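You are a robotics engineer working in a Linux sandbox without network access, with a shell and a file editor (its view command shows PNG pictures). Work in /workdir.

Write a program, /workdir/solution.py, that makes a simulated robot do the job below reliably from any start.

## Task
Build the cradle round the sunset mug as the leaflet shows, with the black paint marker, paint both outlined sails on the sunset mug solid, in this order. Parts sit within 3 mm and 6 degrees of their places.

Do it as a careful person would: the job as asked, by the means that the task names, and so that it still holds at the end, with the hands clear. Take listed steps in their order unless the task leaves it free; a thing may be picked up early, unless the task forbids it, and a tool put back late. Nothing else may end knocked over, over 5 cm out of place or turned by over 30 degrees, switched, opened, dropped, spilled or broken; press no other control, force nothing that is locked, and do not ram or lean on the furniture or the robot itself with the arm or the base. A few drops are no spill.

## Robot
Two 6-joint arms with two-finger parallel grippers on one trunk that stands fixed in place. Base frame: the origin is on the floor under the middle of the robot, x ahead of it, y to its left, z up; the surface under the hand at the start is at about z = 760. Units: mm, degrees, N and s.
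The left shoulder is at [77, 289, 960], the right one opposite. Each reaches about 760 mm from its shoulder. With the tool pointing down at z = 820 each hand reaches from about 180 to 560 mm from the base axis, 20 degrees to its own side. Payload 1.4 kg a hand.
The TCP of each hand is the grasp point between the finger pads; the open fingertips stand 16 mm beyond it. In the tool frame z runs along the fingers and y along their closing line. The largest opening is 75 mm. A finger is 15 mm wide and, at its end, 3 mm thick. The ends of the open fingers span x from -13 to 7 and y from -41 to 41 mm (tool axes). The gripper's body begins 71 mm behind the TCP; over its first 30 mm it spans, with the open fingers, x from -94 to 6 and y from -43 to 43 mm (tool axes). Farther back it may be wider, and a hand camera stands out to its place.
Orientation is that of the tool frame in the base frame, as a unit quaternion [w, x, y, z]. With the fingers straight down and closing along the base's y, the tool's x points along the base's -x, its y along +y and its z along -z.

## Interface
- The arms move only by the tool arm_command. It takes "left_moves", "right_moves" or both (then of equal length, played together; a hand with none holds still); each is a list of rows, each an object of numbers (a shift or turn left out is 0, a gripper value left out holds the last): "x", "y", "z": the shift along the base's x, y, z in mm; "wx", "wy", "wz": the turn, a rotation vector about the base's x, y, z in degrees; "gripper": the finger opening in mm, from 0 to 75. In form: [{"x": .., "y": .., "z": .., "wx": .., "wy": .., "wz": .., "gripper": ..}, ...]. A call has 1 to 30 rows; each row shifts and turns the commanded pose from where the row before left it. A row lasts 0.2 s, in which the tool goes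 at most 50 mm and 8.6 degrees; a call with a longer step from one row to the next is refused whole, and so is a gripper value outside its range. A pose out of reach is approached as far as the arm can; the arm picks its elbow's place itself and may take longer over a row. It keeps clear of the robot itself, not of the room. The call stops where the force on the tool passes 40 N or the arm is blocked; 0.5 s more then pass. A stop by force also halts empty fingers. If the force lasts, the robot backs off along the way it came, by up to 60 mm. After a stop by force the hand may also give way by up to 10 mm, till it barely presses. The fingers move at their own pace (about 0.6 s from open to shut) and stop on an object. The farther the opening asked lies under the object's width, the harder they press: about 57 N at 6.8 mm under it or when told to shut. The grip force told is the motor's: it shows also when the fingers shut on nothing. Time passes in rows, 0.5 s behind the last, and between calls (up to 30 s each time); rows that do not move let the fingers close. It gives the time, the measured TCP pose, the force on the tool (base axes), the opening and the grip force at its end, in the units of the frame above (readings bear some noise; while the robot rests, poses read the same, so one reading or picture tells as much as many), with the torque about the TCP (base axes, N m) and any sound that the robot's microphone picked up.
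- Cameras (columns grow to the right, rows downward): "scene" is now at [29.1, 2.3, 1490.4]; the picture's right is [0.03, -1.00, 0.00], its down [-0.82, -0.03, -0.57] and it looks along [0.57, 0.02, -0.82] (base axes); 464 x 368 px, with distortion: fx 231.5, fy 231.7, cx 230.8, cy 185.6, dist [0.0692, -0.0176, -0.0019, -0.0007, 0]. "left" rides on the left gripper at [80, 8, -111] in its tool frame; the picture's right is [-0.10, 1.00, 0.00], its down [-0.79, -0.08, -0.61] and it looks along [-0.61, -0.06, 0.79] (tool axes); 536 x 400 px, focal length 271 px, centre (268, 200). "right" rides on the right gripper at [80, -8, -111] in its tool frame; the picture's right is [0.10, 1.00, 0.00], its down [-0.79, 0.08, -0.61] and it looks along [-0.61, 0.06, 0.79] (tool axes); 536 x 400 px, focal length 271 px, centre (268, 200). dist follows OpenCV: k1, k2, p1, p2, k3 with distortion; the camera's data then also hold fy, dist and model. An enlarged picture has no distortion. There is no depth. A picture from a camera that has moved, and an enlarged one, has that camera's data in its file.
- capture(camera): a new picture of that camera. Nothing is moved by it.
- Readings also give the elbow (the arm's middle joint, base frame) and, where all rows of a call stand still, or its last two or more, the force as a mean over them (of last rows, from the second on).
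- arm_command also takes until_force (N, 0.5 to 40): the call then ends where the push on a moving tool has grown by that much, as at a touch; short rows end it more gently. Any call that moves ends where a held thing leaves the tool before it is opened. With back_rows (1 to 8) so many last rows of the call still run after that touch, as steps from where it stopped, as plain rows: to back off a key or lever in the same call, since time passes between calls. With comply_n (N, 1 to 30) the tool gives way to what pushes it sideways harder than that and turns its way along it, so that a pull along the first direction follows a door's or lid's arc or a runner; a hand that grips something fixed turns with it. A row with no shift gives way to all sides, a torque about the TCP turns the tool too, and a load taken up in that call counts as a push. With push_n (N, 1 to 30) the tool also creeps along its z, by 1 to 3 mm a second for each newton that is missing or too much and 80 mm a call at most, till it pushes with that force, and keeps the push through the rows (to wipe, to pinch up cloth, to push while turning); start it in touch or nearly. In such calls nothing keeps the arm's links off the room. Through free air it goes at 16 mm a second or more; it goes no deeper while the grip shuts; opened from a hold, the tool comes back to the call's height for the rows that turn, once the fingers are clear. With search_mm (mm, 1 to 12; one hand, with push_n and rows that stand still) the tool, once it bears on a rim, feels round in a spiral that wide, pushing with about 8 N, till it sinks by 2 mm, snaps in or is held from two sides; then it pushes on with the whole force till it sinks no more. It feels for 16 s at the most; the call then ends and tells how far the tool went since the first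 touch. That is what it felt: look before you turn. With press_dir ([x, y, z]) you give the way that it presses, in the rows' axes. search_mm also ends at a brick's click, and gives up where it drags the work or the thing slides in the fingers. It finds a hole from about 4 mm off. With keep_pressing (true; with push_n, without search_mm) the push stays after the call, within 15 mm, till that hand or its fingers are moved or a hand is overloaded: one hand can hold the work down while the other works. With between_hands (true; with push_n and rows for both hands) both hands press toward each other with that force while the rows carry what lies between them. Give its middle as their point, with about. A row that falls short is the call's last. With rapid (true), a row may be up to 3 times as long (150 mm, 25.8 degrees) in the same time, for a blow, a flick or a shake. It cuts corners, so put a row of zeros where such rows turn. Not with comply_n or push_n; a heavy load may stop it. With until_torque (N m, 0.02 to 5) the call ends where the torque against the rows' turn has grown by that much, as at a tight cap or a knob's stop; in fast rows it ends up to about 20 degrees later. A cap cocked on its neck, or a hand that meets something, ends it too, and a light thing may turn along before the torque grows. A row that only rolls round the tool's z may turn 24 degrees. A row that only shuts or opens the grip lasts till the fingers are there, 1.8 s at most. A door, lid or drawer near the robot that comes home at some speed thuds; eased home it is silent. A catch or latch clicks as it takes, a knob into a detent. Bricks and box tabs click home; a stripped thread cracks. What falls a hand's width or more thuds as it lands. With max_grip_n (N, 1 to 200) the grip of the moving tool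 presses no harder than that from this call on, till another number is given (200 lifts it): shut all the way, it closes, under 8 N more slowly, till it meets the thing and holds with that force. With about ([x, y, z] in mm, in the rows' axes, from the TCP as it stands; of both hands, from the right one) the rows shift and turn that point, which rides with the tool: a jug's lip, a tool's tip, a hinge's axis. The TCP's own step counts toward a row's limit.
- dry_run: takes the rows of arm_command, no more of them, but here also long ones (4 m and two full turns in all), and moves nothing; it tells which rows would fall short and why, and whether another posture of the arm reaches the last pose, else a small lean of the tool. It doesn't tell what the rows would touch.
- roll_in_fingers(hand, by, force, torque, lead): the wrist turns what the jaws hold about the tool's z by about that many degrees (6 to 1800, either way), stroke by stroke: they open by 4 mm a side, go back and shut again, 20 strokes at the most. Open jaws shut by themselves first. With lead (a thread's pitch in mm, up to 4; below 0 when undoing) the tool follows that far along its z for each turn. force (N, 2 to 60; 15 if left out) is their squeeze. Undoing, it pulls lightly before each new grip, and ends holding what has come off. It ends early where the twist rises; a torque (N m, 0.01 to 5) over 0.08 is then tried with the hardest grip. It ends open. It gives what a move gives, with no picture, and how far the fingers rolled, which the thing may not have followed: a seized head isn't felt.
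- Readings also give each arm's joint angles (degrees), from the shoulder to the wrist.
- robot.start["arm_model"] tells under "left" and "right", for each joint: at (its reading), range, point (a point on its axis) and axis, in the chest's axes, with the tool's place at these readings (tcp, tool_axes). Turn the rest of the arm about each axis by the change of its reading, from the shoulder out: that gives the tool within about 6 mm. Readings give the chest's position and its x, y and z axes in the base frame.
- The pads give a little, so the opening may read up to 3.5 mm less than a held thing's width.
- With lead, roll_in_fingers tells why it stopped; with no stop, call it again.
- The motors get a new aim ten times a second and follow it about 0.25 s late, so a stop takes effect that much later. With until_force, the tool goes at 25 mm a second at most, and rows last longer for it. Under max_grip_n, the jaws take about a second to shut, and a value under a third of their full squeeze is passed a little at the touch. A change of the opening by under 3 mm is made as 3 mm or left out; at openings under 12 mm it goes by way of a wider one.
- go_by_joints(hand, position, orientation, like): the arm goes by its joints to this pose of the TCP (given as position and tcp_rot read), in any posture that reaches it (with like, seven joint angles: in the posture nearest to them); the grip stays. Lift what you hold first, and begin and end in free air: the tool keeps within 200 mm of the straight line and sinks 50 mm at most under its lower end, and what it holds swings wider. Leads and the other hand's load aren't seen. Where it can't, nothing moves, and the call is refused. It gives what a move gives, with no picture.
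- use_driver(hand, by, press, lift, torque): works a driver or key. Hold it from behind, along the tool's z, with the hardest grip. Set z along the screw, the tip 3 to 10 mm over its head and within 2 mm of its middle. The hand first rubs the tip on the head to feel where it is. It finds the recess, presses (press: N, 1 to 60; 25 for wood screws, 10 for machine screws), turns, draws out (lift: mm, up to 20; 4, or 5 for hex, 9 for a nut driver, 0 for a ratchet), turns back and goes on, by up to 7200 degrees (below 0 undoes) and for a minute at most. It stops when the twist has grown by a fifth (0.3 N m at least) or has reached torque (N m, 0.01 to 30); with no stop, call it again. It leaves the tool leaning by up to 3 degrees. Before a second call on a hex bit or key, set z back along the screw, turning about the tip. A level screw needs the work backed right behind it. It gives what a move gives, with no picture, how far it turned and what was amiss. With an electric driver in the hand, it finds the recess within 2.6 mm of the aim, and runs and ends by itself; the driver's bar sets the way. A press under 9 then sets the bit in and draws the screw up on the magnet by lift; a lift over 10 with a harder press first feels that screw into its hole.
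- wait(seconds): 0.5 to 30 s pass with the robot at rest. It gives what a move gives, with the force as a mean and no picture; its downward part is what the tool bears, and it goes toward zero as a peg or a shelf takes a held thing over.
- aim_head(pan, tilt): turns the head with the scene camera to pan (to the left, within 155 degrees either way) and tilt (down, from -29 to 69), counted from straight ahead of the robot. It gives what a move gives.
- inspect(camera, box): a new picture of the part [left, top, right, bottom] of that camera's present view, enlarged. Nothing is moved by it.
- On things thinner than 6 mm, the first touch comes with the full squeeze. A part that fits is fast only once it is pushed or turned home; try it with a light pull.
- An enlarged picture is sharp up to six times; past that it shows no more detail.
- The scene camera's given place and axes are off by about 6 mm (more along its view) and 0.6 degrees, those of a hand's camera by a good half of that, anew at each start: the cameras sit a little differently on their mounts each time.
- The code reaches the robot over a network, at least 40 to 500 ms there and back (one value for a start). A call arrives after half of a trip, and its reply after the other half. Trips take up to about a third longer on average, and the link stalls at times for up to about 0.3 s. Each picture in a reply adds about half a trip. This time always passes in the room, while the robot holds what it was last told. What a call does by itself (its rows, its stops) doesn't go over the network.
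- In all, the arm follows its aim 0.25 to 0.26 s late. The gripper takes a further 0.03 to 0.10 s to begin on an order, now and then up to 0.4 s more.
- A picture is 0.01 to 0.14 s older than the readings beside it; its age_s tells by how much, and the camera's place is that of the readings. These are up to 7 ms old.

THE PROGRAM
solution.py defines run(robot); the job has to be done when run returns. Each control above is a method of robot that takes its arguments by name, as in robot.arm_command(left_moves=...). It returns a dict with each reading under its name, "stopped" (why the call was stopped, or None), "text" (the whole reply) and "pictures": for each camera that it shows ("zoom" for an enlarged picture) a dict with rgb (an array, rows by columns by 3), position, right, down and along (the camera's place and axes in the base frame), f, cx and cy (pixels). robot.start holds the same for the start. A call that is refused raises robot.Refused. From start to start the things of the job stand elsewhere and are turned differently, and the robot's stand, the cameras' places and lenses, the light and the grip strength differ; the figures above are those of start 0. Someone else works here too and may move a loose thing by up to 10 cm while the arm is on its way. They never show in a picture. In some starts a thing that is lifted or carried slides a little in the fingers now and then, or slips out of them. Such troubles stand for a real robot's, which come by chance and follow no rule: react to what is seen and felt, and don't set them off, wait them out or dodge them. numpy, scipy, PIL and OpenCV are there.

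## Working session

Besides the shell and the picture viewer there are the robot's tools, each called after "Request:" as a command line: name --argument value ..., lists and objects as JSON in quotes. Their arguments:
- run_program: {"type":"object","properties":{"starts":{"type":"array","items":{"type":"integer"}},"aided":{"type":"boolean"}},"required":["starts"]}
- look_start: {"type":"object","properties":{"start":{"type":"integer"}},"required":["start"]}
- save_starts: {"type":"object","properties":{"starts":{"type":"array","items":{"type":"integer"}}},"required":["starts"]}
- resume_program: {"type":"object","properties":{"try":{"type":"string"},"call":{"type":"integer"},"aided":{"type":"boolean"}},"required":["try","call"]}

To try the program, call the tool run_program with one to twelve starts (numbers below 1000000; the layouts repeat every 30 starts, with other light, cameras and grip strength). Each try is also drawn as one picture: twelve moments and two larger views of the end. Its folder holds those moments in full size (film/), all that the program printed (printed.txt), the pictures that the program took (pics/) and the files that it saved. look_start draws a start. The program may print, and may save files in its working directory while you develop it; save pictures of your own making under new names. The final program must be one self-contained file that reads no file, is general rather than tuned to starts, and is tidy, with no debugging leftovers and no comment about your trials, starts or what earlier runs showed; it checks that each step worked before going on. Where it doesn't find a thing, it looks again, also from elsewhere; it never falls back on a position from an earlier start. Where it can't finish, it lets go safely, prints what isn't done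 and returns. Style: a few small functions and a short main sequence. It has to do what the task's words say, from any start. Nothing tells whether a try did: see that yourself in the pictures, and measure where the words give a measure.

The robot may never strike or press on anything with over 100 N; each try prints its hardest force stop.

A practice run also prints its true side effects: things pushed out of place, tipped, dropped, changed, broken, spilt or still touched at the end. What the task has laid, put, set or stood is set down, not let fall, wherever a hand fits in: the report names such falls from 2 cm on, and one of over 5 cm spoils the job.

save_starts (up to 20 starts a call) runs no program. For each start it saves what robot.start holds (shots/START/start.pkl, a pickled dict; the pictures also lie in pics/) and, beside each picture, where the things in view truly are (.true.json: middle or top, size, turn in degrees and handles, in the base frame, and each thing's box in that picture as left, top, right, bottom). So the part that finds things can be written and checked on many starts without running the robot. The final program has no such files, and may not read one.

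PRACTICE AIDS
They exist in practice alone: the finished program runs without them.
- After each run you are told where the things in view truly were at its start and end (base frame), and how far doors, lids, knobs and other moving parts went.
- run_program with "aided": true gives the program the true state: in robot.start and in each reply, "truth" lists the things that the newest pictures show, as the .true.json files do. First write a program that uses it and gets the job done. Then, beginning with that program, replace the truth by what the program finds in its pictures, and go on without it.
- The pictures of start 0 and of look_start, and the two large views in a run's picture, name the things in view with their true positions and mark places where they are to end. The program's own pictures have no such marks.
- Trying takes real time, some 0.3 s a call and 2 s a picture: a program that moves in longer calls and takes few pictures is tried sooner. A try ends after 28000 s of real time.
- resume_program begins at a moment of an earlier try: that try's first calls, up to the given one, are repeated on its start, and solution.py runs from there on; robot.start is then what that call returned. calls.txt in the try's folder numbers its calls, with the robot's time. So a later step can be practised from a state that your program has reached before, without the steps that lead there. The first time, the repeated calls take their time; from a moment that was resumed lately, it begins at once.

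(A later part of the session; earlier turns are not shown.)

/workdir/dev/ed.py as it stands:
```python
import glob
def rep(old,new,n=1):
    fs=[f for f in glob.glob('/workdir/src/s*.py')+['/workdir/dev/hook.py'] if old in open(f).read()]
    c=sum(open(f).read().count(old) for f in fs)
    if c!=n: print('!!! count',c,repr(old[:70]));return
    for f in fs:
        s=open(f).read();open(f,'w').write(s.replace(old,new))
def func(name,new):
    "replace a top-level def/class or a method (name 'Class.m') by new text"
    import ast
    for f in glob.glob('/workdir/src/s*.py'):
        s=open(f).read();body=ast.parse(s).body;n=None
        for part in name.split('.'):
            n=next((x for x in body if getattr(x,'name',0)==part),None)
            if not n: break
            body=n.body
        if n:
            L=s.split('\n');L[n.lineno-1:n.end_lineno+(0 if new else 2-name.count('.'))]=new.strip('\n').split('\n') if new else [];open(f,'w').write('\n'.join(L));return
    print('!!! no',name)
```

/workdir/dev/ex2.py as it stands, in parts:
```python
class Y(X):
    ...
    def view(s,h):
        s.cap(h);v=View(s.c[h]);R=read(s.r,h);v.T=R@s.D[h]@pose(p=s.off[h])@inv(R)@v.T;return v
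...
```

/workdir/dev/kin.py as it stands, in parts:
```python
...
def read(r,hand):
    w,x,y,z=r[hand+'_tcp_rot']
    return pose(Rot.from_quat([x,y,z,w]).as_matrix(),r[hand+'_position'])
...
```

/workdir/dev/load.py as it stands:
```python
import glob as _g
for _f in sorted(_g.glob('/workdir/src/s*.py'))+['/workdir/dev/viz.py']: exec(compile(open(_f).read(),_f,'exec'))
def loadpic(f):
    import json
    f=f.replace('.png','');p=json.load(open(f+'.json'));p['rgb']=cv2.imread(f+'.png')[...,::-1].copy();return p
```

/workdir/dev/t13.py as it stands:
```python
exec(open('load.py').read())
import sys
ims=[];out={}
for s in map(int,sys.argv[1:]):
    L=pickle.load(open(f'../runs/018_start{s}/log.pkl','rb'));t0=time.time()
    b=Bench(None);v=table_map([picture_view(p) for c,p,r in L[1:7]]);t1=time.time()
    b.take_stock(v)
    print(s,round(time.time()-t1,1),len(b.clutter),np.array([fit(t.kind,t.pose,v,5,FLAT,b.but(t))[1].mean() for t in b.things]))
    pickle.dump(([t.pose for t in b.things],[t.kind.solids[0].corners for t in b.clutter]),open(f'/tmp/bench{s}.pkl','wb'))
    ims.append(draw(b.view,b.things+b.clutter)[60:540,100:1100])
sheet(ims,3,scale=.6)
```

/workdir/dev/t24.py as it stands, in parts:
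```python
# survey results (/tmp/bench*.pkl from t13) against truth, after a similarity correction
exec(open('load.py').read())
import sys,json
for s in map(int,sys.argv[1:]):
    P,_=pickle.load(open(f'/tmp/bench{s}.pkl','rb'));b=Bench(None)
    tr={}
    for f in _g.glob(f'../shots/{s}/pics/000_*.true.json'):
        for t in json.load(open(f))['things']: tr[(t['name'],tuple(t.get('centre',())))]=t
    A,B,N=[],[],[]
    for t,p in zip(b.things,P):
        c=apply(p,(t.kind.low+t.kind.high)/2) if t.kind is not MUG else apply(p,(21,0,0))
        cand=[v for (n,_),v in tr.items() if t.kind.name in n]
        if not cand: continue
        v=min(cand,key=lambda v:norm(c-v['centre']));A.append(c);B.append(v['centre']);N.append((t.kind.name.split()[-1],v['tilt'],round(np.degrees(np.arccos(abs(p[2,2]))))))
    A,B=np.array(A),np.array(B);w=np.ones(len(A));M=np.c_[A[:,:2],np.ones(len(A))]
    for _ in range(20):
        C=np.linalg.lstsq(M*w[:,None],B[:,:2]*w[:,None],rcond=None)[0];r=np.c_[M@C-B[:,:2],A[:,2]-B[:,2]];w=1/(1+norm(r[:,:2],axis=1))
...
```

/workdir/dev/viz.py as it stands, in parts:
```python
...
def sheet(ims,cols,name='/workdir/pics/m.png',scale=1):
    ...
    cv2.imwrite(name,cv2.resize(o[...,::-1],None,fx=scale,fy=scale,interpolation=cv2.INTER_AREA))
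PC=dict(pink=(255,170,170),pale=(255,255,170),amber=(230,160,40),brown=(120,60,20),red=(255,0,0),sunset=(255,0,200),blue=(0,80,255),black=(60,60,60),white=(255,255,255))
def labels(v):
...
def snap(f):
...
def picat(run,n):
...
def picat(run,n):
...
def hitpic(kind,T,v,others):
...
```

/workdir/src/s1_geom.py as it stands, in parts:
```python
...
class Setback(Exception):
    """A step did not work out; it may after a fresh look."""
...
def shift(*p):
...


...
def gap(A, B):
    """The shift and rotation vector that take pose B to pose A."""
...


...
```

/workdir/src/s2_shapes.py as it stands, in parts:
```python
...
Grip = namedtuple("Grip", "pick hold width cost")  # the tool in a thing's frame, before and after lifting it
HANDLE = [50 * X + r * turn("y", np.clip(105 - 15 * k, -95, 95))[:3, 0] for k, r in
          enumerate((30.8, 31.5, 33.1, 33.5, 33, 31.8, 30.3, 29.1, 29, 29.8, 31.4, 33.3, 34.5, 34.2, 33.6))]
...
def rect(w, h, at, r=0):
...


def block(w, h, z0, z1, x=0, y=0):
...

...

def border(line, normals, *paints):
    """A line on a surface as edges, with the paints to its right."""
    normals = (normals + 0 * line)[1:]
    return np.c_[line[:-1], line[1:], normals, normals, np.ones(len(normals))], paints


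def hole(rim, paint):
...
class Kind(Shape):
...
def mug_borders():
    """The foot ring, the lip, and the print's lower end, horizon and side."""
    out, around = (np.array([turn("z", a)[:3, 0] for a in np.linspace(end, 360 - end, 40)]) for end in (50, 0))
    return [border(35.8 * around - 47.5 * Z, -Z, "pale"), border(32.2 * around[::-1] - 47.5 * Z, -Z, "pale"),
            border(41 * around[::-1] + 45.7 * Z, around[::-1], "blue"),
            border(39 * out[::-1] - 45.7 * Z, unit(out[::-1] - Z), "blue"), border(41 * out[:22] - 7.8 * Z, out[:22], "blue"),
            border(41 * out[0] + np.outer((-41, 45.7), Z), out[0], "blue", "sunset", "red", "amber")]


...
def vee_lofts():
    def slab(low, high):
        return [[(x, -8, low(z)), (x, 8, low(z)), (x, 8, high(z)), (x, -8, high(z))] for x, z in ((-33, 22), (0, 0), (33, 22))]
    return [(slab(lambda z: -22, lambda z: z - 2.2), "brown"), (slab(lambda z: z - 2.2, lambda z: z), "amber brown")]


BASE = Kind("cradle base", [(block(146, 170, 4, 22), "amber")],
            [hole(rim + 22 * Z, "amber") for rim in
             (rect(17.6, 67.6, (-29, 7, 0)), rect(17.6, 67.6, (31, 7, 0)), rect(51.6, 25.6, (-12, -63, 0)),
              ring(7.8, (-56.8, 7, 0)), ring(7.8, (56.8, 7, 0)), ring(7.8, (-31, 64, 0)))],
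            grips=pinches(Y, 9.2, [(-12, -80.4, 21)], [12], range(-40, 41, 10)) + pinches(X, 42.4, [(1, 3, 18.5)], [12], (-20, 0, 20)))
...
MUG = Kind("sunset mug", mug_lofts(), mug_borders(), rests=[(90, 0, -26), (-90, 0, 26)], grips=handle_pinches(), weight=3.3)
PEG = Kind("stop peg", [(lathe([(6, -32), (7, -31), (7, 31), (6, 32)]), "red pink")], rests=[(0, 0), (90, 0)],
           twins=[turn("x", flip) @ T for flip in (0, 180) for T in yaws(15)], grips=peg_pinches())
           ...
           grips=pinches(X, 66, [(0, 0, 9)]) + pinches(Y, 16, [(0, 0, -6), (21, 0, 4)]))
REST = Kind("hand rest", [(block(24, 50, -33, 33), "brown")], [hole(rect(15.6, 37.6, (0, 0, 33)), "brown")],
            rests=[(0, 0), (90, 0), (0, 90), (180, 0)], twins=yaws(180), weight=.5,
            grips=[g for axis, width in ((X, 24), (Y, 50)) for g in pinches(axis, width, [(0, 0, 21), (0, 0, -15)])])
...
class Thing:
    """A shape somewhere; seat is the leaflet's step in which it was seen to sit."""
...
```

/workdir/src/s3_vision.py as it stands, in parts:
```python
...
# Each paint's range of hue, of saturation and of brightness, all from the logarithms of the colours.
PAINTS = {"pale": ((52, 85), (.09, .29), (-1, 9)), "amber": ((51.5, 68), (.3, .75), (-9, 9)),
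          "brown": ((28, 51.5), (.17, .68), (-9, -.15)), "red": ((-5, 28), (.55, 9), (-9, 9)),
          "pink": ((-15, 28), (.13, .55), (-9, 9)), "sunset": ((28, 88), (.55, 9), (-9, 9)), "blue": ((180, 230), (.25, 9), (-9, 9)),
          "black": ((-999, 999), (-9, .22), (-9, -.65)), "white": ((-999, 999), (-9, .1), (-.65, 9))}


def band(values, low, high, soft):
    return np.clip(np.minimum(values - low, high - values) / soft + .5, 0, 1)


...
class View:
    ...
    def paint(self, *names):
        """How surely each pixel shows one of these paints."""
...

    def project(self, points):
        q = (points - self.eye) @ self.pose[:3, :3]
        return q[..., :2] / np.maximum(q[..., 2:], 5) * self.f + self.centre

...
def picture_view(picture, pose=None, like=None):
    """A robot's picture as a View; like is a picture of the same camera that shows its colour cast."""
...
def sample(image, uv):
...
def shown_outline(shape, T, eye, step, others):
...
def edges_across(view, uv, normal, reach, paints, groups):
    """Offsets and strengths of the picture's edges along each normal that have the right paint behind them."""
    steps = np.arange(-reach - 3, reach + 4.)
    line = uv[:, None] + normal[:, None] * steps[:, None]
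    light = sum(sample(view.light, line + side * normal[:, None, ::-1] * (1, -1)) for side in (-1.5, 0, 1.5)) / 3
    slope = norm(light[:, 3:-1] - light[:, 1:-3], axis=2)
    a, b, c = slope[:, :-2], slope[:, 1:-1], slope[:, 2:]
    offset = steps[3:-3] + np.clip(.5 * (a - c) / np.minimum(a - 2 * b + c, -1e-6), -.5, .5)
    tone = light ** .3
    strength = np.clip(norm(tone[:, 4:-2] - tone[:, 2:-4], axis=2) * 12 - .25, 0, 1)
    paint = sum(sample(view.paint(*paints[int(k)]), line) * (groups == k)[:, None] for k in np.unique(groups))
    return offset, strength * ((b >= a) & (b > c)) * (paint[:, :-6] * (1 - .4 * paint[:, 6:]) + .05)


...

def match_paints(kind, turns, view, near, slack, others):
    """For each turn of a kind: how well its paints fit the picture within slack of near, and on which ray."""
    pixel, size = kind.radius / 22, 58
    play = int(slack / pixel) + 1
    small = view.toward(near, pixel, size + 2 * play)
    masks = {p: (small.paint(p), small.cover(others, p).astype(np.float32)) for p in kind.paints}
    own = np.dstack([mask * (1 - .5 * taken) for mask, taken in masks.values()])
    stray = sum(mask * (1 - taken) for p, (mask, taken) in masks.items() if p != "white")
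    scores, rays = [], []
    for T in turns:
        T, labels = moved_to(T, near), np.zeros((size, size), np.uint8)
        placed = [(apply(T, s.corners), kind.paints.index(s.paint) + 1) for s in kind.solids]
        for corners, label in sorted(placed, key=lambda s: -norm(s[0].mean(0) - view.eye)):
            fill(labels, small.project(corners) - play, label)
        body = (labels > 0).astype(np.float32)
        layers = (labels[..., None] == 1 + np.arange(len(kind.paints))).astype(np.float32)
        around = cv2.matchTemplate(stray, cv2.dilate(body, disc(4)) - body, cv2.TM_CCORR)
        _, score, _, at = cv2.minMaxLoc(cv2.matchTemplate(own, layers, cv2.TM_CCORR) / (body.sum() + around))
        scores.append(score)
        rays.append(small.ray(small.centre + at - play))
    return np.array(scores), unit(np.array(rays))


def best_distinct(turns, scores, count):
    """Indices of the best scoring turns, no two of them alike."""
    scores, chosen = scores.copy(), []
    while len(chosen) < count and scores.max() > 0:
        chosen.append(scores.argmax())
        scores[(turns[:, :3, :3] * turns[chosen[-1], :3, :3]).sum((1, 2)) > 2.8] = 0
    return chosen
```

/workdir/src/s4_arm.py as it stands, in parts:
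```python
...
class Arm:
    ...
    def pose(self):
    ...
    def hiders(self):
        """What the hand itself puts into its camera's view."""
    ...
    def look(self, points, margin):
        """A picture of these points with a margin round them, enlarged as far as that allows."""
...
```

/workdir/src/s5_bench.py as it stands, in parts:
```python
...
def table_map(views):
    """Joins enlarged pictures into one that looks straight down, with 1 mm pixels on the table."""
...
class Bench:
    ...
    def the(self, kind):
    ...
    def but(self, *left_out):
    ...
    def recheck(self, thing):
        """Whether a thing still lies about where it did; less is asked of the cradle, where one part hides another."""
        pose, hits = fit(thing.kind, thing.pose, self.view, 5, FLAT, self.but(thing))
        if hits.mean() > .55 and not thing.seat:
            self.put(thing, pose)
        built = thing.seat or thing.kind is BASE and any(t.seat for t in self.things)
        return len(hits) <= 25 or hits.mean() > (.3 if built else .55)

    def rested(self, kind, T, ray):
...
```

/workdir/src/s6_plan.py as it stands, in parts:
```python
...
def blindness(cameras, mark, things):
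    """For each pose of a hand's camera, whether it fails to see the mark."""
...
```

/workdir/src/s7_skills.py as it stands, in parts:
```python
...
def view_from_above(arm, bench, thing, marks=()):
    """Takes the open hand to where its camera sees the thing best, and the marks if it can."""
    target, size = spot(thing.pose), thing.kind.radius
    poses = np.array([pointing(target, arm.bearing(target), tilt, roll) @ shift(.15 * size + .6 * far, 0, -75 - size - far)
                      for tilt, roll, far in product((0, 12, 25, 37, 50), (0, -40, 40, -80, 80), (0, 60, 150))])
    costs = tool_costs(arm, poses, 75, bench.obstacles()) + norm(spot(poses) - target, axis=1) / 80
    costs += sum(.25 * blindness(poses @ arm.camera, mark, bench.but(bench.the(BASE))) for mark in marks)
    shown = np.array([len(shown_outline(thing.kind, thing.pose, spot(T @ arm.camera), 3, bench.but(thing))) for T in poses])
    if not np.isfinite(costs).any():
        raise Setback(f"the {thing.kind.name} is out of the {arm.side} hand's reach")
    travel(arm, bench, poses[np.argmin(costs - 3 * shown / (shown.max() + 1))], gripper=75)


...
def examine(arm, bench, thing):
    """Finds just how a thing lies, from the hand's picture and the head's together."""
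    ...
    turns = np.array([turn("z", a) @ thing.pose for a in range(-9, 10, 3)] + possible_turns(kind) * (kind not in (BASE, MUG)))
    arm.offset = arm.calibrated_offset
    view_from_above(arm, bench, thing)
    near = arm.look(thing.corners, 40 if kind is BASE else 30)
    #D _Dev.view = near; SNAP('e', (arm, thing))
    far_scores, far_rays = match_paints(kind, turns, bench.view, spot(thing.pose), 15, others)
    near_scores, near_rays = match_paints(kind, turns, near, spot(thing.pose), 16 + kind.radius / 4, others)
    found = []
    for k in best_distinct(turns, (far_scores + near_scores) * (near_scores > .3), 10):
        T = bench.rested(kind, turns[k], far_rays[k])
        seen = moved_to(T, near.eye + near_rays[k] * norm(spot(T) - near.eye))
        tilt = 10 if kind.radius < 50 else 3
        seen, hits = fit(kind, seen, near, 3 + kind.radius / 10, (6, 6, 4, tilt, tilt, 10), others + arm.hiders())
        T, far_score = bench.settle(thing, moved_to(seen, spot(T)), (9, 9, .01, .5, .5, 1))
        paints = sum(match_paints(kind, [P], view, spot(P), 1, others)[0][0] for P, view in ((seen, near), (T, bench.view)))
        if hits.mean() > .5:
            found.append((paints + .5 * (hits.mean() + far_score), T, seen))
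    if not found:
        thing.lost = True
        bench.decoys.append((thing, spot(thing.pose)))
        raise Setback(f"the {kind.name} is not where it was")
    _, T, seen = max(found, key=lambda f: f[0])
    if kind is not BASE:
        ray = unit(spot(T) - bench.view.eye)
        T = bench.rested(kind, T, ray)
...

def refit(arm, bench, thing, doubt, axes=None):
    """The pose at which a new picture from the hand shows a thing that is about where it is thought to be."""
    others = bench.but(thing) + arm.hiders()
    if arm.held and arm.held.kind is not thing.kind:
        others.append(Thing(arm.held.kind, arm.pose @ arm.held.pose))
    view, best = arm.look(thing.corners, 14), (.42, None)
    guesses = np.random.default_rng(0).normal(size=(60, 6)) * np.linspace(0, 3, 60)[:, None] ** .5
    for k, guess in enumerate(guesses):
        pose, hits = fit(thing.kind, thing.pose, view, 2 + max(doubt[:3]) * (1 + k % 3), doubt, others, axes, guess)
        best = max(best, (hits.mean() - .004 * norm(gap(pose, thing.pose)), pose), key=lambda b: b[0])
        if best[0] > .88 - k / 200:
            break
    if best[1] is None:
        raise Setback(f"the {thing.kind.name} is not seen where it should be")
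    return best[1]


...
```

View /workdir/pics/m.png

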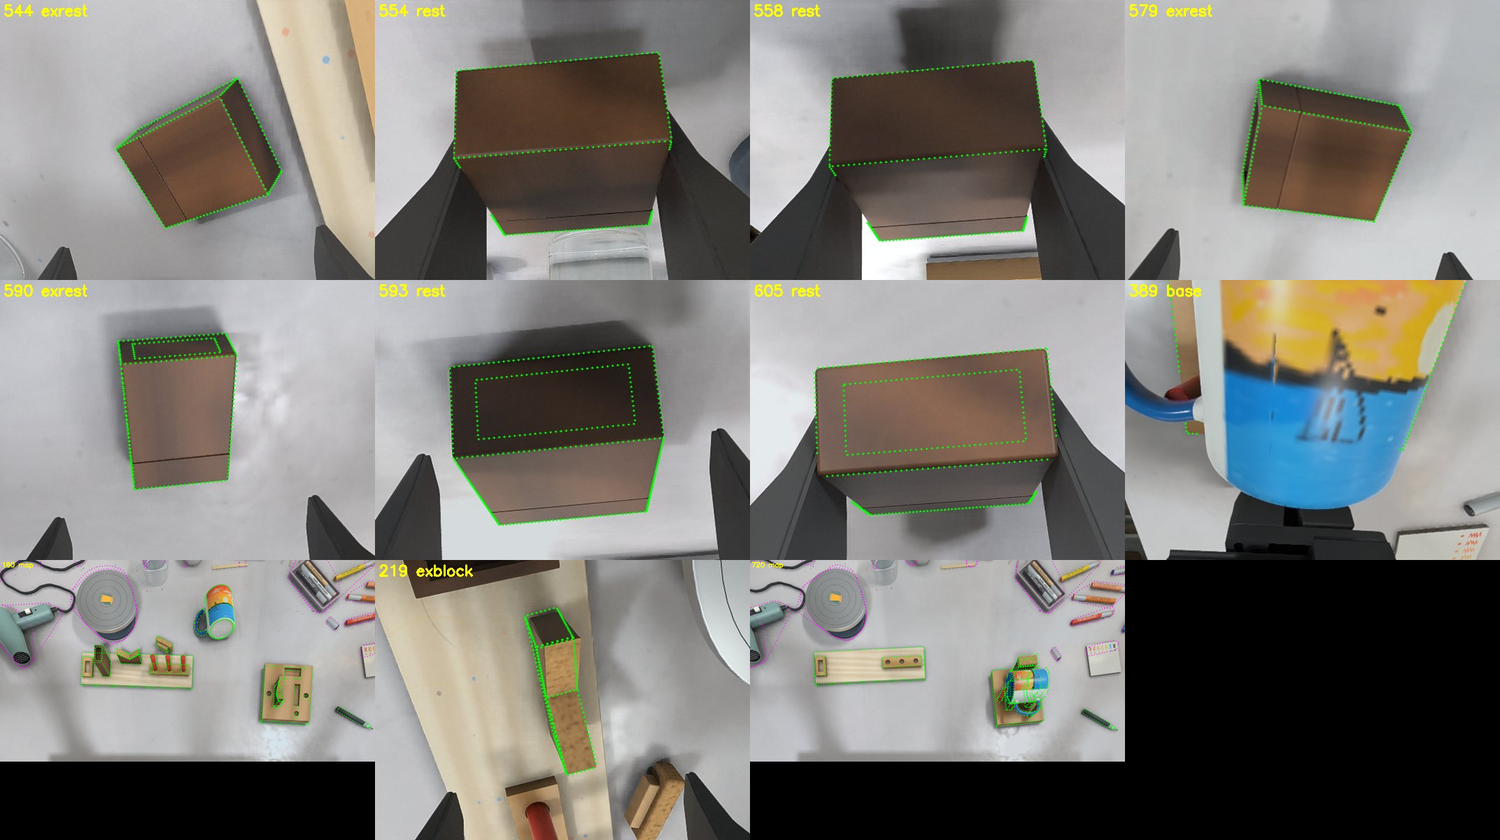

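```bash
cd /workdir/dev && ./c 030_start2 178 219 . 150; ./c 030_start7 0 999 "PICK|SETBACK|SEATED|sits|push" 130 | tail -32; ./c 030_start0 280 308 . 130; ls ../runs/030_start2/snap018*e.pkl; cat t31.py | head -20
```

```text
180 survey lost: [] base [398.4 -309.8 86.6]
183 !! vee block is not where it was
192 survey lost: [] base [398.4 -309.8 86.6]
195 !! vee block is not where it was
204 survey lost: [] base [398.5 -309.8 86.6]
207 !! vee block is not where it was
216 survey lost: [] base [398.4 -309.8 86.6]
219 examined block [-1 -0.3 1.5 3.5 4.6 -177.3] off [-2.6 -18 1.4] zero [-0.4 0.2 0.1 1.8 0.7 2.6]
219 PICK block left 3.70 w 16 gc 0.0 False [508.4 177.6 793.5] tilt 7.36 at [22 0 9]
385 sits [0 -2.6 1.1 0.8 0.7 -0.1]
385 SEATED mug
398 sits [-0.3 -2.4 0.9 0.5 0.6 -0.3]
406 push 1.28 -0.9 [2.1 2.3 -0.1 0.4 0.7 0.2]
409 push 1.43 -0.9 [1.8 2.2 -0.2 0.2 -0.1 0.1]
412 push 1.58 -1.0 [1.7 2.2 -0.2 0.3 -0.2 0.2]
415 push 1.73 -1.2 [1.8 2.2 -0.3 0.4 -0.3 0.2]
418 push 1.88 -1.0 [1.8 2.3 -0.3 0.4 -0.4 0.2]
421 push 2.03 -1.0 [1.7 2.3 -0.3 0.4 -0.4 0.2]
424 push 2.18 -0.6 [1.6 2.7 -0.3 0.4 -0.4 0.1]
427 push 2.33 -0.2 [1.6 3 -0.1 0.6 -0.5 0.1]
433 sits [-0.6 -0.6 0.9 0.7 0.2 -0.1]
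438 PICK peg left 11.71 w 14 gc 0.0 False [501.2 110.7 802.1] tilt 9.60 at [1 -1 29]
464 sits [-0.5 -0.6 1 0.6 0.2 -0.2]
466 PICK peg right 8.43 w 14 gc 0.9 True [312.9 2.8 792 ] tilt 10.69 at [1 -3 28]
487 sits [0.5 0.6 -0.5 0.2 -0.6 0.4]
487 SEATED peg
499 sits [-0.3 -0.5 1 0.6 0.4 -0.1]
504 PICK peg left 10.80 w 14 gc 0.0 False [499.4 154.2 802.1] tilt 9.26 at [-0 -1 29]
530 sits [-0.4 -0.4 1 0.4 0.3 -0.1]
532 PICK peg right 7.47 w 14 gc 0.9 True [312.1 3.2 792 ] tilt 10.45 at [-2 3 28]
556 sits [-2.3 -1.2 1.1 -0.6 0.8 -0.5]
556 SEATED peg
566 PICK rest left 9.04 w 24 gc 0.0 False [421.6 384.4 799.2] tilt 7.28 at [0 1 26]
590 PICK rest right 5.87 w 50 gc 0.3 True [312.3 4.5 793.3] tilt 0.76 at [0 0 30]
612 sits [0.3 2.1 -2.3 1.4 -0.6 0.5]
612 SEATED rest
624 PICK pad left 8.90 w 54 gc 0.0 False [504.2 416.1 773.9] tilt 7.84 at [-5 0 6]
656 PICK pad left 7.56 w 54 gc 0.0 False [309.7 8.9 773.2] tilt 7.74 at [-3 0 9]
683 PICK pad right 3.65 w 54 gc 0.0 True [304.8 19.8 772.4] tilt 6.49 at [0 0 10]
711 sits [-0.3 -1.3 3.6 -0.3 1 -0.1]
711 SEATED pad
281 refit base 0.89 366 [0.2 -0 0.3 0 0 0.1]
282 refit mug 0.76 933 [-0.2 0.2 1 0 0.2 -0.9]
282 sits [-0.2 0.2 1 0 0.2 -0.9]
285 examined peg [-0.3 0.1 0.1 0.7 0 93.8] off [-11 -3.2 4.4] zero [0.3 0.4 -0.3 -1.5 -1.9 -0.4]
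285 PICK peg right 8.46 w 14 gc 0.9 True [437.4 -22.3 802.1] tilt 10.60 at [-3 -2 28]
288 refit peg 0.88 208 [-1.9 -0.4 0.6 -0.2 -0.5 0.1]
289 miss [0.4 -0.8 1.2] over 0.00 F [0.9, -1.1, 1.4]
290 grasped 12.50 [-0.8 -1.3 -1.7 -0.1 0.3 0.1]
292 refit peg 0.95 132 [0.7 -0.4 -1 -0.3 -0.6 -0 ]
295 refit base 0.99 133 [-2 1.7 -0.1 -0.2 -0.2 0 ]
296 refit peg 0.96 132 [0 0.3 -0.6 -0.2 -0.1 -0 ]
298 refit base 0.90 87 [-0 -0.3 -0.4 -0.2 -0.1 0.2]
298 insert 0 off [-0.5 0.3 3.4 0.2 0.7 0.1] trim [0.5 -0.1 0 0 0 -0.2]
306 refit base 0.74 337 [1.4 1.2 -0.3 -0.4 -0.1 -0.1]
307 refit peg 0.98 196 [-0.8 0.8 0.3 0.1 -0 -0.5]
307 sits [-0.8 0.8 0.3 0.1 -0 0.5]
307 SEATED peg
../runs/030_start2/snap0183e.pkl
exec(open('load.py').read())
ims=[]
for run,n in (('026_start0',263),('026_start9',286),('026_start1',394)):
    arm,b,t,a,k,o=case(run,n);v=arm.look();T=fit(t.kind,t.pose,v,6,a[0],o,*a[2:])[0] if n!=263 else refit(arm,b,t,*a)
    r=np.arange(24,40,.5);P=np.array([ring(x,(0,0,-47.5),60) for x in r]);uv=v.project(apply(T,P))
    p=(sample(v.paint('pale'),uv)*v.inside(uv)).sum(1)/v.inside(uv).sum(1);print((p*r).sum()/p.sum(),p.sum()*.5)
import re
N=[int(l.split()[0]) for l in open('../runs/026_start1/log.txt') if 'refit block' in l]
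for n in (N[0],N[3]):
    arm,b,t,a,k,o=case('026_start1',n);v=arm.look();ims.append(hitpic(t.kind,refit(arm,b,t,*a),v,o))
N=[int(l.split()[0]) for l in open('../runs/026_start0/log.txt') if 'refit block' in l]
for n in (N[0],):
    arm,b,t,a,k,o=case('026_start0',n);v=arm.look();ims.append(hitpic(t.kind,refit(arm,b,t,*a),v,o))
ims+=[picat('026_start1',n)['rgb'] for n in (162,186)]+[picat('026_start0',N[0])['rgb']]
sheet(ims,3)
```

```bash
cd /workdir/dev && python3 - <<'E'
from ed import *
rep('''[hole(rect(15.6, 37.6, (0, 0, 33)), "brown")],''','''
            [hole(rect(15.6, 37.6, 33 * Z), "brown"), border(rect(24, 50, 21.5 * Z)[[0, 1, 2, 3, 0]], (X, Y, -X, -Y, X), "brown", "pink", "black")],''')
rep('''"brown")], \n''','''"brown")],\n''')
rep('''    costs += sum(.25 * blindness(poses @ arm.camera, mark, bench.but(bench.the(BASE))) for mark in marks)
''','''    costs += sum(.3 * blindness(poses @ arm.camera, mark, bench.but(bench.the(BASE))) for mark in marks) ** 2
''')
rep('''        return len(hits) <= 25 or hits.mean() > (.3 if built else .55)
''','''        hidden = len(hits) < .5 * len(shown_outline(thing.kind, pose, self.view.eye, 4.5, []))
        return hidden or hits.mean() > (.3 if built else .55)
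''')
E
cat >> viz.py <<'E'
def mapat(run,n):
    c=[int(l.split()[0]) for l in open(f'/workdir/runs/{run}/log.txt') if ' survey ' in l and int(l.split()[0])<=n][-1]
    return table_map([picture_view(picat(run,k)) for k in range(c-5,c+1)])
def specs(args):
    for a in args:
        if ':' in a:
            r,ns=a.split(':');r=r.split('/')
            for n in ns.split(','): yield f'{int(r[0]):03d}_start{r[1]}',int(n)
E
cat > t35.py <<'E'
exec(open('load.py').read())
import sys
ims=[];view_from_above=lambda *a:None;fit0=fit;F=[]
def fit(kind,T,v,*a):
    r=fit0(kind,T,v,*a)
    if v is near: F.append((r[1].mean(),r[0]))
    return r
for run,n in specs(sys.argv):
    arms,b,c,(arm,t)=snap(f'/workdir/runs/{run}/snap{n:04d}e.pkl');b.view=mapat(run,n);near=picture_view(picat(run,n),arm.pose@arm.camera,arm.lens);arm.look=lambda *a:near;F.clear()
    o=b.but(t)+arm.hiders();off=arm.offset;T0=t.pose
    try: examine(arm,b,t);T=shift(off-arm.offset)@t.pose
    except Setback: print('FAIL');T=max(F,key=lambda f:f[0])[1] if F else T0
    print(run,n,np.array([f[0] for f in F]),gap(T,T0).round(1),off);ims+=[hitpic(t.kind,T,near,o)]+[labels(near)]*('L' in sys.argv)
sheet(ims,int(sys.argv[1]),scale=min(1,2.8/int(sys.argv[1])))
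E
python3 t35.py 4 L 30/2:183,219 30/5:544,575,579,590
```

```text
FAIL
030_start2 183 [0.48 0.47 0.21 0.19 0.08 0.08 0.27 0.28] [-0.9  5.8 -0.2  2.9 -2.7  3.3] [ -2.39 -12.18  -0.25]
030_start2 219 [0.5  0.51 0.22 0.22 0.07 0.08 0.37 0.37] [  -0.9    5.5   -0.1    3.5    4.6 -177.3] [ -2.39 -12.18  -0.25]
030_start5 544 [0.29 0.52 0.64 0.53 0.28 0.4  0.3  0.41 0.15 0.15] [  5.    9.6 -17.7   7.2  -9.   -1.4] [-19.14   3.91  -2.04]
030_start5 575 [0.08 0.17 0.45 0.61 0.47 0.09 0.12 0.13 0.16 0.61] [ -4.    5.5  -9.5  -1.9 -12.1 179.4] [-19.14   3.91  -2.04]
030_start5 579 [0.36 0.42 0.31 0.3  0.47 0.4  0.66 0.79 0.32 0.37] [  2.4   9.   -3.1  -1.2  -3.8 179.9] [-9.1   5.93 -5.47]
030_start5 590 [0.07 0.1  0.27 0.62 0.09 0.12 0.47 0.11 0.13 0.13] [ -3.8   8.4   4.2  -1.  -64.3 168. ] [-19.14   3.91  -2.04]
```

View /workdir/pics/m.png

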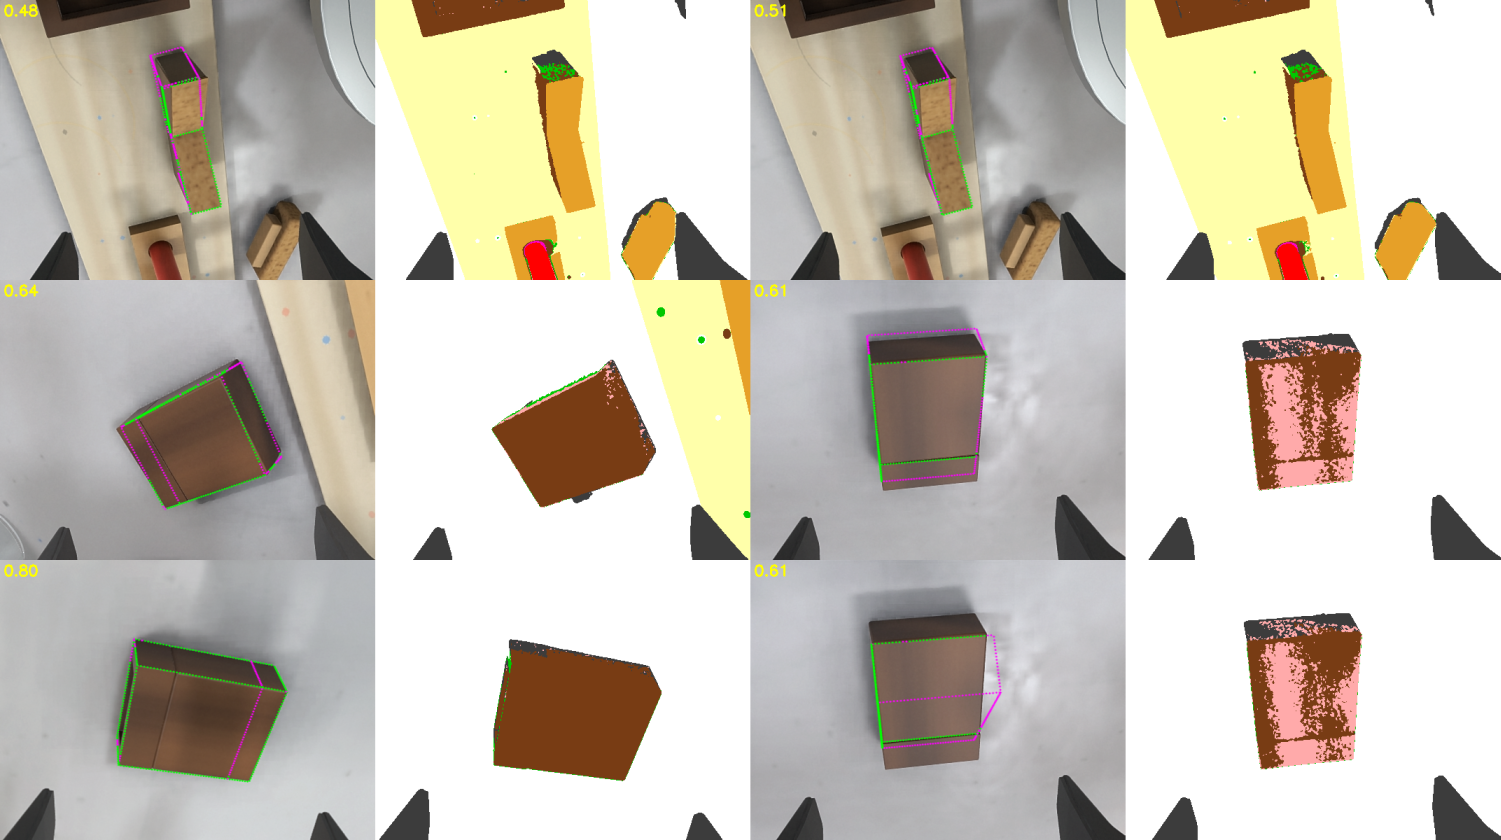

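```bash
cd /workdir/dev && python3 - <<'E'
from ed import *
s=open('/workdir/src/s3_vision.py').read()
a=s.index('PAINTS = {');b=s.index('def band')
s=s[:a]+'''PAINTS = {"pale": ((52, 85), (.09, .29), (-1, 9)), "amber": ((51.5, 68), (.3, .75), (-9, 9)),
          "brown": ((28, 51.5), (.17, .68), (-9, -.15)), "dusky": ((-15, 75), (.06, .68), (-9, -.55)),
          "red": ((-5, 28), (.55, 9), (-9, 9)), "pink": ((-15, 28), (.13, .55), (-9, 9)),
          "sunset": ((28, 88), (.55, 9), (-9, 9)), "blue": ((180, 230), (.25, 9), (-9, 9)),
          "black": ((-999, 999), (-9, .22), (-9, -.65)), "white": ((-999, 999), (-9, .1), (-.65, 9))}


'''+s[b:]
s=s.replace('''def match_paints(''','''def best_fit(shape, start, view, doubt, others, axes=None, tries=60):
    """Fits from wider and wider guesses till one is good; gives the share of edges found, and the pose."""
    best = (0, start)
    for k, guess in enumerate(np.random.default_rng(0).normal(size=(tries, 6)) * np.linspace(0, 3, tries)[:, None] ** .5):
        pose, hits = fit(shape, start, view, 2 + max(doubt[:3]) * (1 + k % 3), doubt, others, axes, guess)
        best = max(best, (hits.mean() - .004 * norm(gap(pose, start)), pose), key=lambda b: b[0])
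        if best[0] > .88 - k / 200:
            break
    return best


def match_paints(''')
open('/workdir/src/s3_vision.py','w').write(s)
func('best_distinct','''
def best_distinct(kind, turns, scores, count):
    """Indices of the best scoring turns of a kind, no two of them alike."""
    scores, chosen = scores.copy(), []
    while len(chosen) < count and scores.max() > 0:
        chosen.append(scores.argmax())
        scores[np.einsum("aij,bij->ab", turns[:, :3, :3], (turns[chosen[-1]] @ kind.twins)[:, :3, :3]).max(1) > 2.8] = 0
    return chosen
''')
rep('best_distinct(turns,','best_distinct(kind, turns,',2)
func('refit','''
def refit(arm, bench, thing, doubt, axes=None):
    """The pose at which a new picture from the hand shows a thing that is about where it is thought to be."""
    others = bench.but(thing) + arm.hiders()
    if arm.held and arm.held.kind is not thing.kind:
        others.append(Thing(arm.held.kind, arm.pose @ arm.held.pose))
    share, pose = best_fit(thing.kind, thing.pose, arm.look(thing.corners, 14), doubt, others, axes)
    if share < .42:
        raise Setback(f"the {thing.kind.name} is not seen where it should be")
    return pose
''')
rep('''        tilt = 10 if kind.radius < 50 else 3
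        seen, hits = fit(kind, seen, near, 3 + kind.radius / 10, (6, 6, 4, tilt, tilt, 10), others + arm.hiders())
''','''        tilt = 4 if kind.radius < 50 else 2
        share, seen = best_fit(kind, seen, near, (3, 3, 4, tilt, tilt, 5), others + arm.hiders(), tries=15)
''')
rep('''        if hits.mean() > .5:
            found.append((paints + .5 * (hits.mean() + far_score), T, seen))''','''        if share > .48:
            found.append((paints + share + .5 * far_score, T, seen))''')
rep('''(near_scores > .3), 10)''','''(near_scores > .3), 8)''')
rep('''lambda z: z - 2.2), "brown"), (slab(lambda z: z - 2.2, lambda z: z), "amber brown")]''','''lambda z: z - 2.2), WALNUT), (slab(lambda z: z - 2.2, lambda z: z), "amber brown")]''')
rep('''[(block(24, 50, -33, 33), "brown")]''','''[(block(24, 50, -33, 33), WALNUT)]''')
rep('''33 * Z), "brown"), border(rect(24, 50, 21.5 * Z)[[0, 1, 2, 3, 0]], (X, Y, -X, -Y, X), "brown", "pink", "black")]''','''33 * Z), WALNUT), border(rect(24, 50, 22 * Z)[[0, 1, 2, 3, 0]], (X, Y, -X, -Y, X), WALNUT)]''')
rep('''def border(line, normals, *paints):''','''def border(line, normals, paints):''')
rep('''np.ones(len(normals))], paints''','''np.ones(len(normals))], paints.split()''')
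rep('''"blue", "sunset", "red", "amber")''','''"blue sunset red amber")''')
rep('''HANDLE = [50''','''WALNUT = "brown pink dusky"  # a thing's paint, then what it may look like in glare or shade
HANDLE = [50''')
E
time python3 t35.py 3 30/2:183,219 30/5:544,575,579,590
```

```text
030_start2 183 [0.8  0.49 0.62 0.8  0.42 0.51 0.49 0.8  0.7  0.48 0.52 0.54 0.49 0.5  0.47 0.21 0.31 0.33 0.23 0.28 0.35 0.28 0.24 0.31 0.08 0.24 0.32 0.12 0.14 0.33 0.09 0.18 0.11 0.09 0.18 0.08 0.05 0.05 0.17
 0.06 0.08 0.19 0.06 0.18 0.08 0.31 0.24 0.22 0.26 0.25 0.24 0.12 0.16 0.24 0.36 0.14 0.25 0.11 0.23 0.24 0.32 0.31 0.43 0.26 0.32 0.33 0.44 0.31 0.33 0.6  0.27 0.34 0.11 0.37 0.4 ] [ 0.3  3.3 -4.6  1.2  1.  -0.3] [ -2.39 -12.18  -0.25]
030_start2 219 [0.75 0.68 0.74 0.78 0.76 0.78 0.56 0.75 0.76 0.55 0.48 0.51 0.74 0.54 0.23 0.19 0.31 0.33 0.21 0.23 0.34 0.25 0.27 0.32 0.08 0.28 0.3  0.12 0.13 0.34 0.08 0.17 0.1  0.06 0.17 0.08 0.05 0.05 0.16
 0.08 0.08 0.19 0.07 0.17 0.07 0.29 0.25 0.19 0.35 0.26 0.18 0.27 0.11 0.26 0.36 0.12 0.26 0.13 0.26 0.24 0.32 0.52 0.36 0.28 0.54 0.37 0.55 0.32 0.63 0.47 0.46 0.61 0.15 0.65 0.4 ] [ 0.1  3.2 -4.4  1.3  0.8 -0.3] [ -2.39 -12.18  -0.25]
030_start5 544 [0.28 0.36 0.2  0.36 0.36 0.25 0.3  0.36 0.36 0.21 0.36 0.32 0.22 0.26 0.25 0.55 0.55 0.54 0.54 0.55 0.54 0.54 0.54 0.55 0.27 0.55 0.54 0.43 0.52 0.31 0.86 0.87 0.87 0.85 0.87 0.86 0.76 0.41 0.84
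 0.86 0.87 0.51 0.47 0.86 0.86 0.69 0.7  0.7  0.69 0.7  0.69 0.61 0.44 0.69 0.69 0.7  0.45 0.34 0.45 0.69 0.21 0.16 0.14 0.19 0.14 0.18 0.18 0.15 0.17 0.17 0.27 0.21 0.26 0.35 0.16 0.39 0.38 0.37
 0.22 0.39 0.39 0.17 0.35 0.24 0.2  0.39 0.39 0.3  0.43 0.2  0.12 0.13 0.13 0.12 0.11 0.11 0.11 0.14 0.11 0.13 0.12 0.11 0.1  0.15 0.14 0.14 0.12 0.16 0.12 0.12 0.12 0.15 0.16 0.12 0.19 0.13 0.13
 0.11 0.17 0.16] [  2.6   7.2 -13.2   0.4  -8.5  -1.4] [-19.14   3.91  -2.04]
030_start5 575 [0.35 0.28 0.39 0.34 0.28 0.44 0.16 0.28 0.23 0.34 0.36 0.28 0.31 0.12 0.42 0.47 0.34 0.47 0.47 0.47 0.49 0.2  0.45 0.33 0.46 0.3  0.33 0.21 0.43 0.59 0.31 0.37 0.25 0.39 0.37 0.39 0.21 0.34 0.26
 0.4  0.36 0.33 0.23 0.45 0.27 0.48 0.65 0.52 0.48 0.56 0.49 0.3  0.48 0.56 0.49 0.47 0.55 0.15 0.53 0.33 0.71 0.64 0.64 0.7  0.64 0.63 0.71 0.64 0.64 0.71 0.7  0.64 0.7  0.49 0.55 0.16 0.04 0.16
 0.08 0.06 0.16 0.13 0.06 0.07 0.16 0.15 0.06 0.14 0.18 0.19 0.19 0.06 0.19 0.14 0.05 0.06 0.16 0.07 0.1  0.18 0.19 0.05 0.18 0.24 0.23 0.9 ] [ -4.2   3.9  -6.2  -1.5  -2.4 179.9] [-19.14   3.91  -2.04]
030_start5 579 [0.43 0.42 0.44 0.43 0.43 0.42 0.43 0.42 0.55 0.49 0.42 0.42 0.38 0.27 0.43 0.47 0.46 0.52 0.47 0.47 0.47 0.46 0.47 0.41 0.44 0.47 0.41 0.41 0.31 0.47 0.37 0.37 0.42 0.37 0.37 0.37 0.38 0.32 0.37
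 0.37 0.37 0.36 0.29 0.26 0.4  0.44 0.45 0.44 0.44 0.44 0.44 0.44 0.44 0.44 0.44 0.44 0.44 0.49 0.36 0.45 0.76 0.77 0.77 0.75 0.76 0.77 0.77 0.77 0.78 0.53 0.77 0.71 0.54 0.52 0.77 0.84 0.84 0.84
 0.84 0.84 0.82 0.84 0.83 0.82 0.56 0.83 0.84 0.36 0.84 0.82 0.33 0.33 0.33 0.33 0.33 0.33 0.32 0.22 0.34 0.22 0.32 0.31 0.29 0.18 0.33 0.38 0.38 0.38 0.37 0.37 0.37 0.37 0.34 0.37 0.28 0.36 0.36
 0.35 0.23 0.36] [   2.2    8.8   -2.9    1.2    4.7 -179.8] [-9.1   5.93 -5.47]
030_start5 590 [0.34 0.28 0.4  0.35 0.28 0.43 0.18 0.29 0.28 0.35 0.24 0.34 0.23 0.3  0.26 0.47 0.34 0.46 0.46 0.47 0.5  0.19 0.46 0.33 0.47 0.3  0.34 0.19 0.42 0.57 0.19 0.37 0.28 0.4  0.35 0.35 0.22 0.28 0.24
 0.36 0.36 0.24 0.37 0.45 0.23 0.48 0.56 0.49 0.48 0.57 0.51 0.31 0.49 0.56 0.49 0.47 0.56 0.12 0.59 0.32 0.7  0.64 0.64 0.71 0.64 0.64 0.71 0.64 0.64 0.7  0.7  0.64 0.71 0.47 0.62 0.21 0.21 0.13
 0.21 0.21 0.22 0.24 0.21 0.21 0.21 0.26 0.21 0.16 0.22 0.21 0.18 0.17 0.18 0.18 0.18 0.18 0.21 0.18 0.18 0.18 0.18 0.18 0.18 0.19 0.18 0.16 0.07 0.15 0.08 0.16 0.16 0.16 0.04 0.06 0.16 0.15 0.05
 0.16 0.18 0.19] [-3.6  4.2 -6.9  0.6 -1.1 -0.6] [-19.14   3.91  -2.04]
real	0m30.570s
user	0m30.506s
sys	0m0.351s
```

View /workdir/pics/m.png

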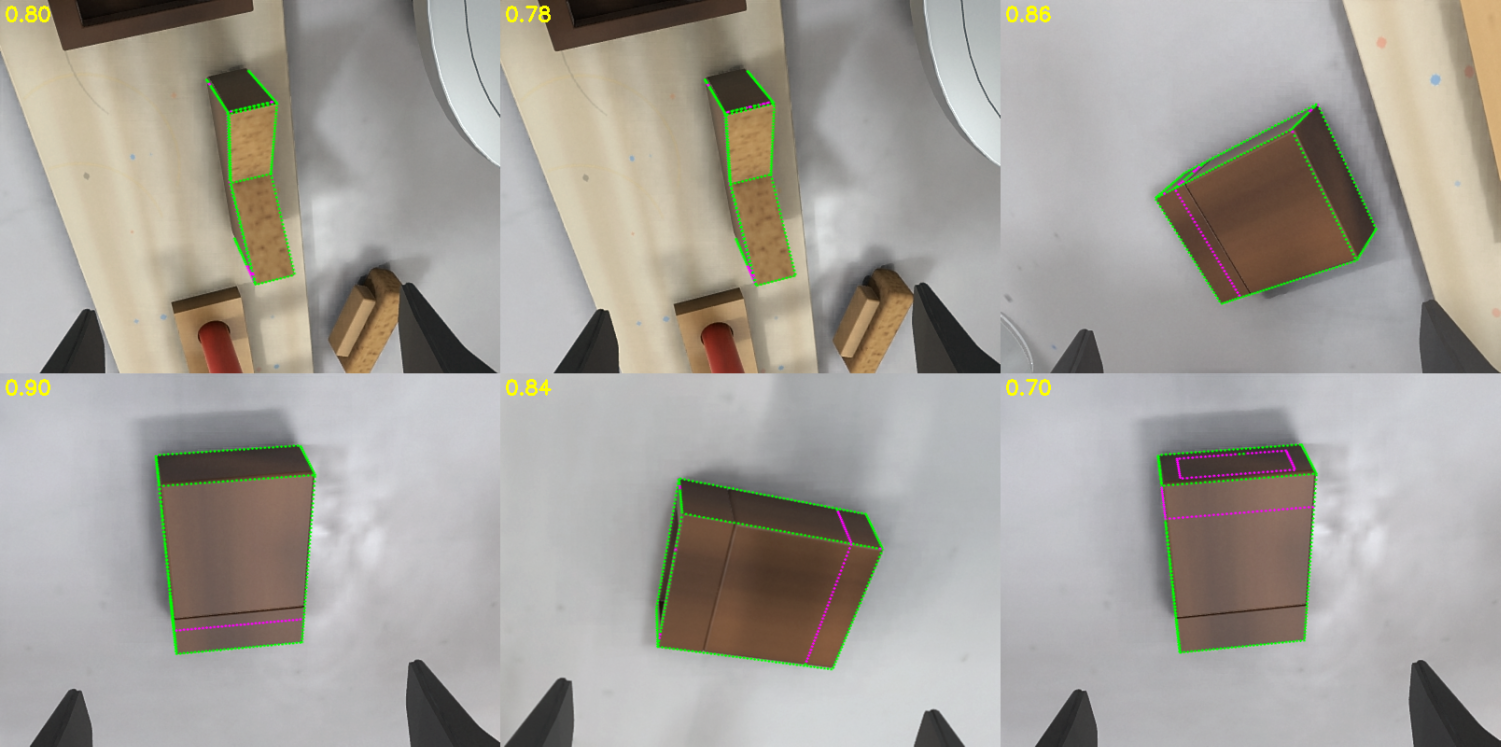

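```bash
cd /workdir/dev && python3 - <<'E'
from ed import *
rep('''WALNUT = "brown pink dusky"  # a thing's paint, then what it may look like in glare or shade
''','')
rep('WALNUT','"brown"',4)
rep('"red pink"','"red"')
rep('rect(24, 50, 22 * Z)','rect(24, 50, 18 * Z)')
rep('''(-.65, 9))}
''','''(-.65, 9))}
FADED = {"brown": ("pink", "dusky"), "red": ("pink",)}  # what paints may look like in glare or shade
''')
rep('''    def project(self, points):''','''    def faded(self, *names):
        return self.paint(*names, *(look for name in names for look in FADED.get(name, ())))

    def project(self, points):''')
rep('sample(view.paint(*paints[int(k)])','sample(view.faded(*paints[int(k)])')
rep('''{p: (small.paint(p), small''','''{p: (.4 * small.paint(p) + .6 * small.faded(p), small''')
E
sed -i 's/PC=dict(pink/PC=dict(dusky=(90,60,90),pink/' viz.py
python3 - <<'E'
s=open('/workdir/dev/t35.py').read()
s=s.replace('''fit0=fit;''','fit0=best_fit;').replace('''def fit(kind,T,v,*a):
    r=fit0(kind,T,v,*a)
    if v is near: F.append((r[1].mean(),r[0]))''','''def best_fit(kind,T,v,*a,**k):
    r=fit0(kind,T,v,*a,**k);F.append(r)''').replace(".round(1),off);",".round(0));")
open('/workdir/dev/t35.py','w').write(s)
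E
python3 t35.py 4 30/5:544,575,579,590 30/7:566,590,624,656,683 30/2:183 2>&1 | tail -12; python3 t13.py 0 1 2 3 4 5 6 7 9 20 23 29 >/dev/null; python3 t24.py | cut -c1-200
```

```text
030_start5 544 [0.86 0.63 0.31 0.49 0.28 0.47 0.11 0.14] [  3.   7. -14.   0. -10.  -2.]
030_start5 575 [0.69 0.92 0.66 0.62 0.37 0.48 0.78 0.14] [ -4.   4.  -7.  -1.  -3. 180.]
030_start5 579 [0.8  0.79 0.3  0.34 0.37 0.36 0.41 0.51] [ 2.  9. -3. -1.  1. -0.]
030_start5 590 [0.69 0.92 0.66 0.63 0.33 0.37 0.43 0.31] [ -4.   4.  -7.  -1.  -4. 179.]
030_start7 566 [0.8  0.84 0.42 0.48 0.29 0.46 0.59 0.53] [-5.  8. -8.  1.  3. -1.]
030_start7 590 [0.84 0.38 0.44 0.79 0.42 0.43 0.27 0.29] [-1.  7.  3.  1. -0.  0.]
030_start7 624 [0.77 0.72 0.48 0.61 0.44 0.41 0.33 0.57] [-4.  8. -8.  3.  1.  1.]
030_start7 656 [0.58 0.82 0.59 0.57 0.48 0.59 0.67 0.47] [ -1.   7.  -5. -42.   0.  -1.]
030_start7 683 [0.7  0.55 0.58 0.78 0.93 0.67 0.56 0.87] [0. 8. 4. 6. 3. 0.]
030_start2 183 [0.77 0.27 0.14 0.3  0.45 0.12] [ 0.  3. -5.  1.  1. -0.]
```

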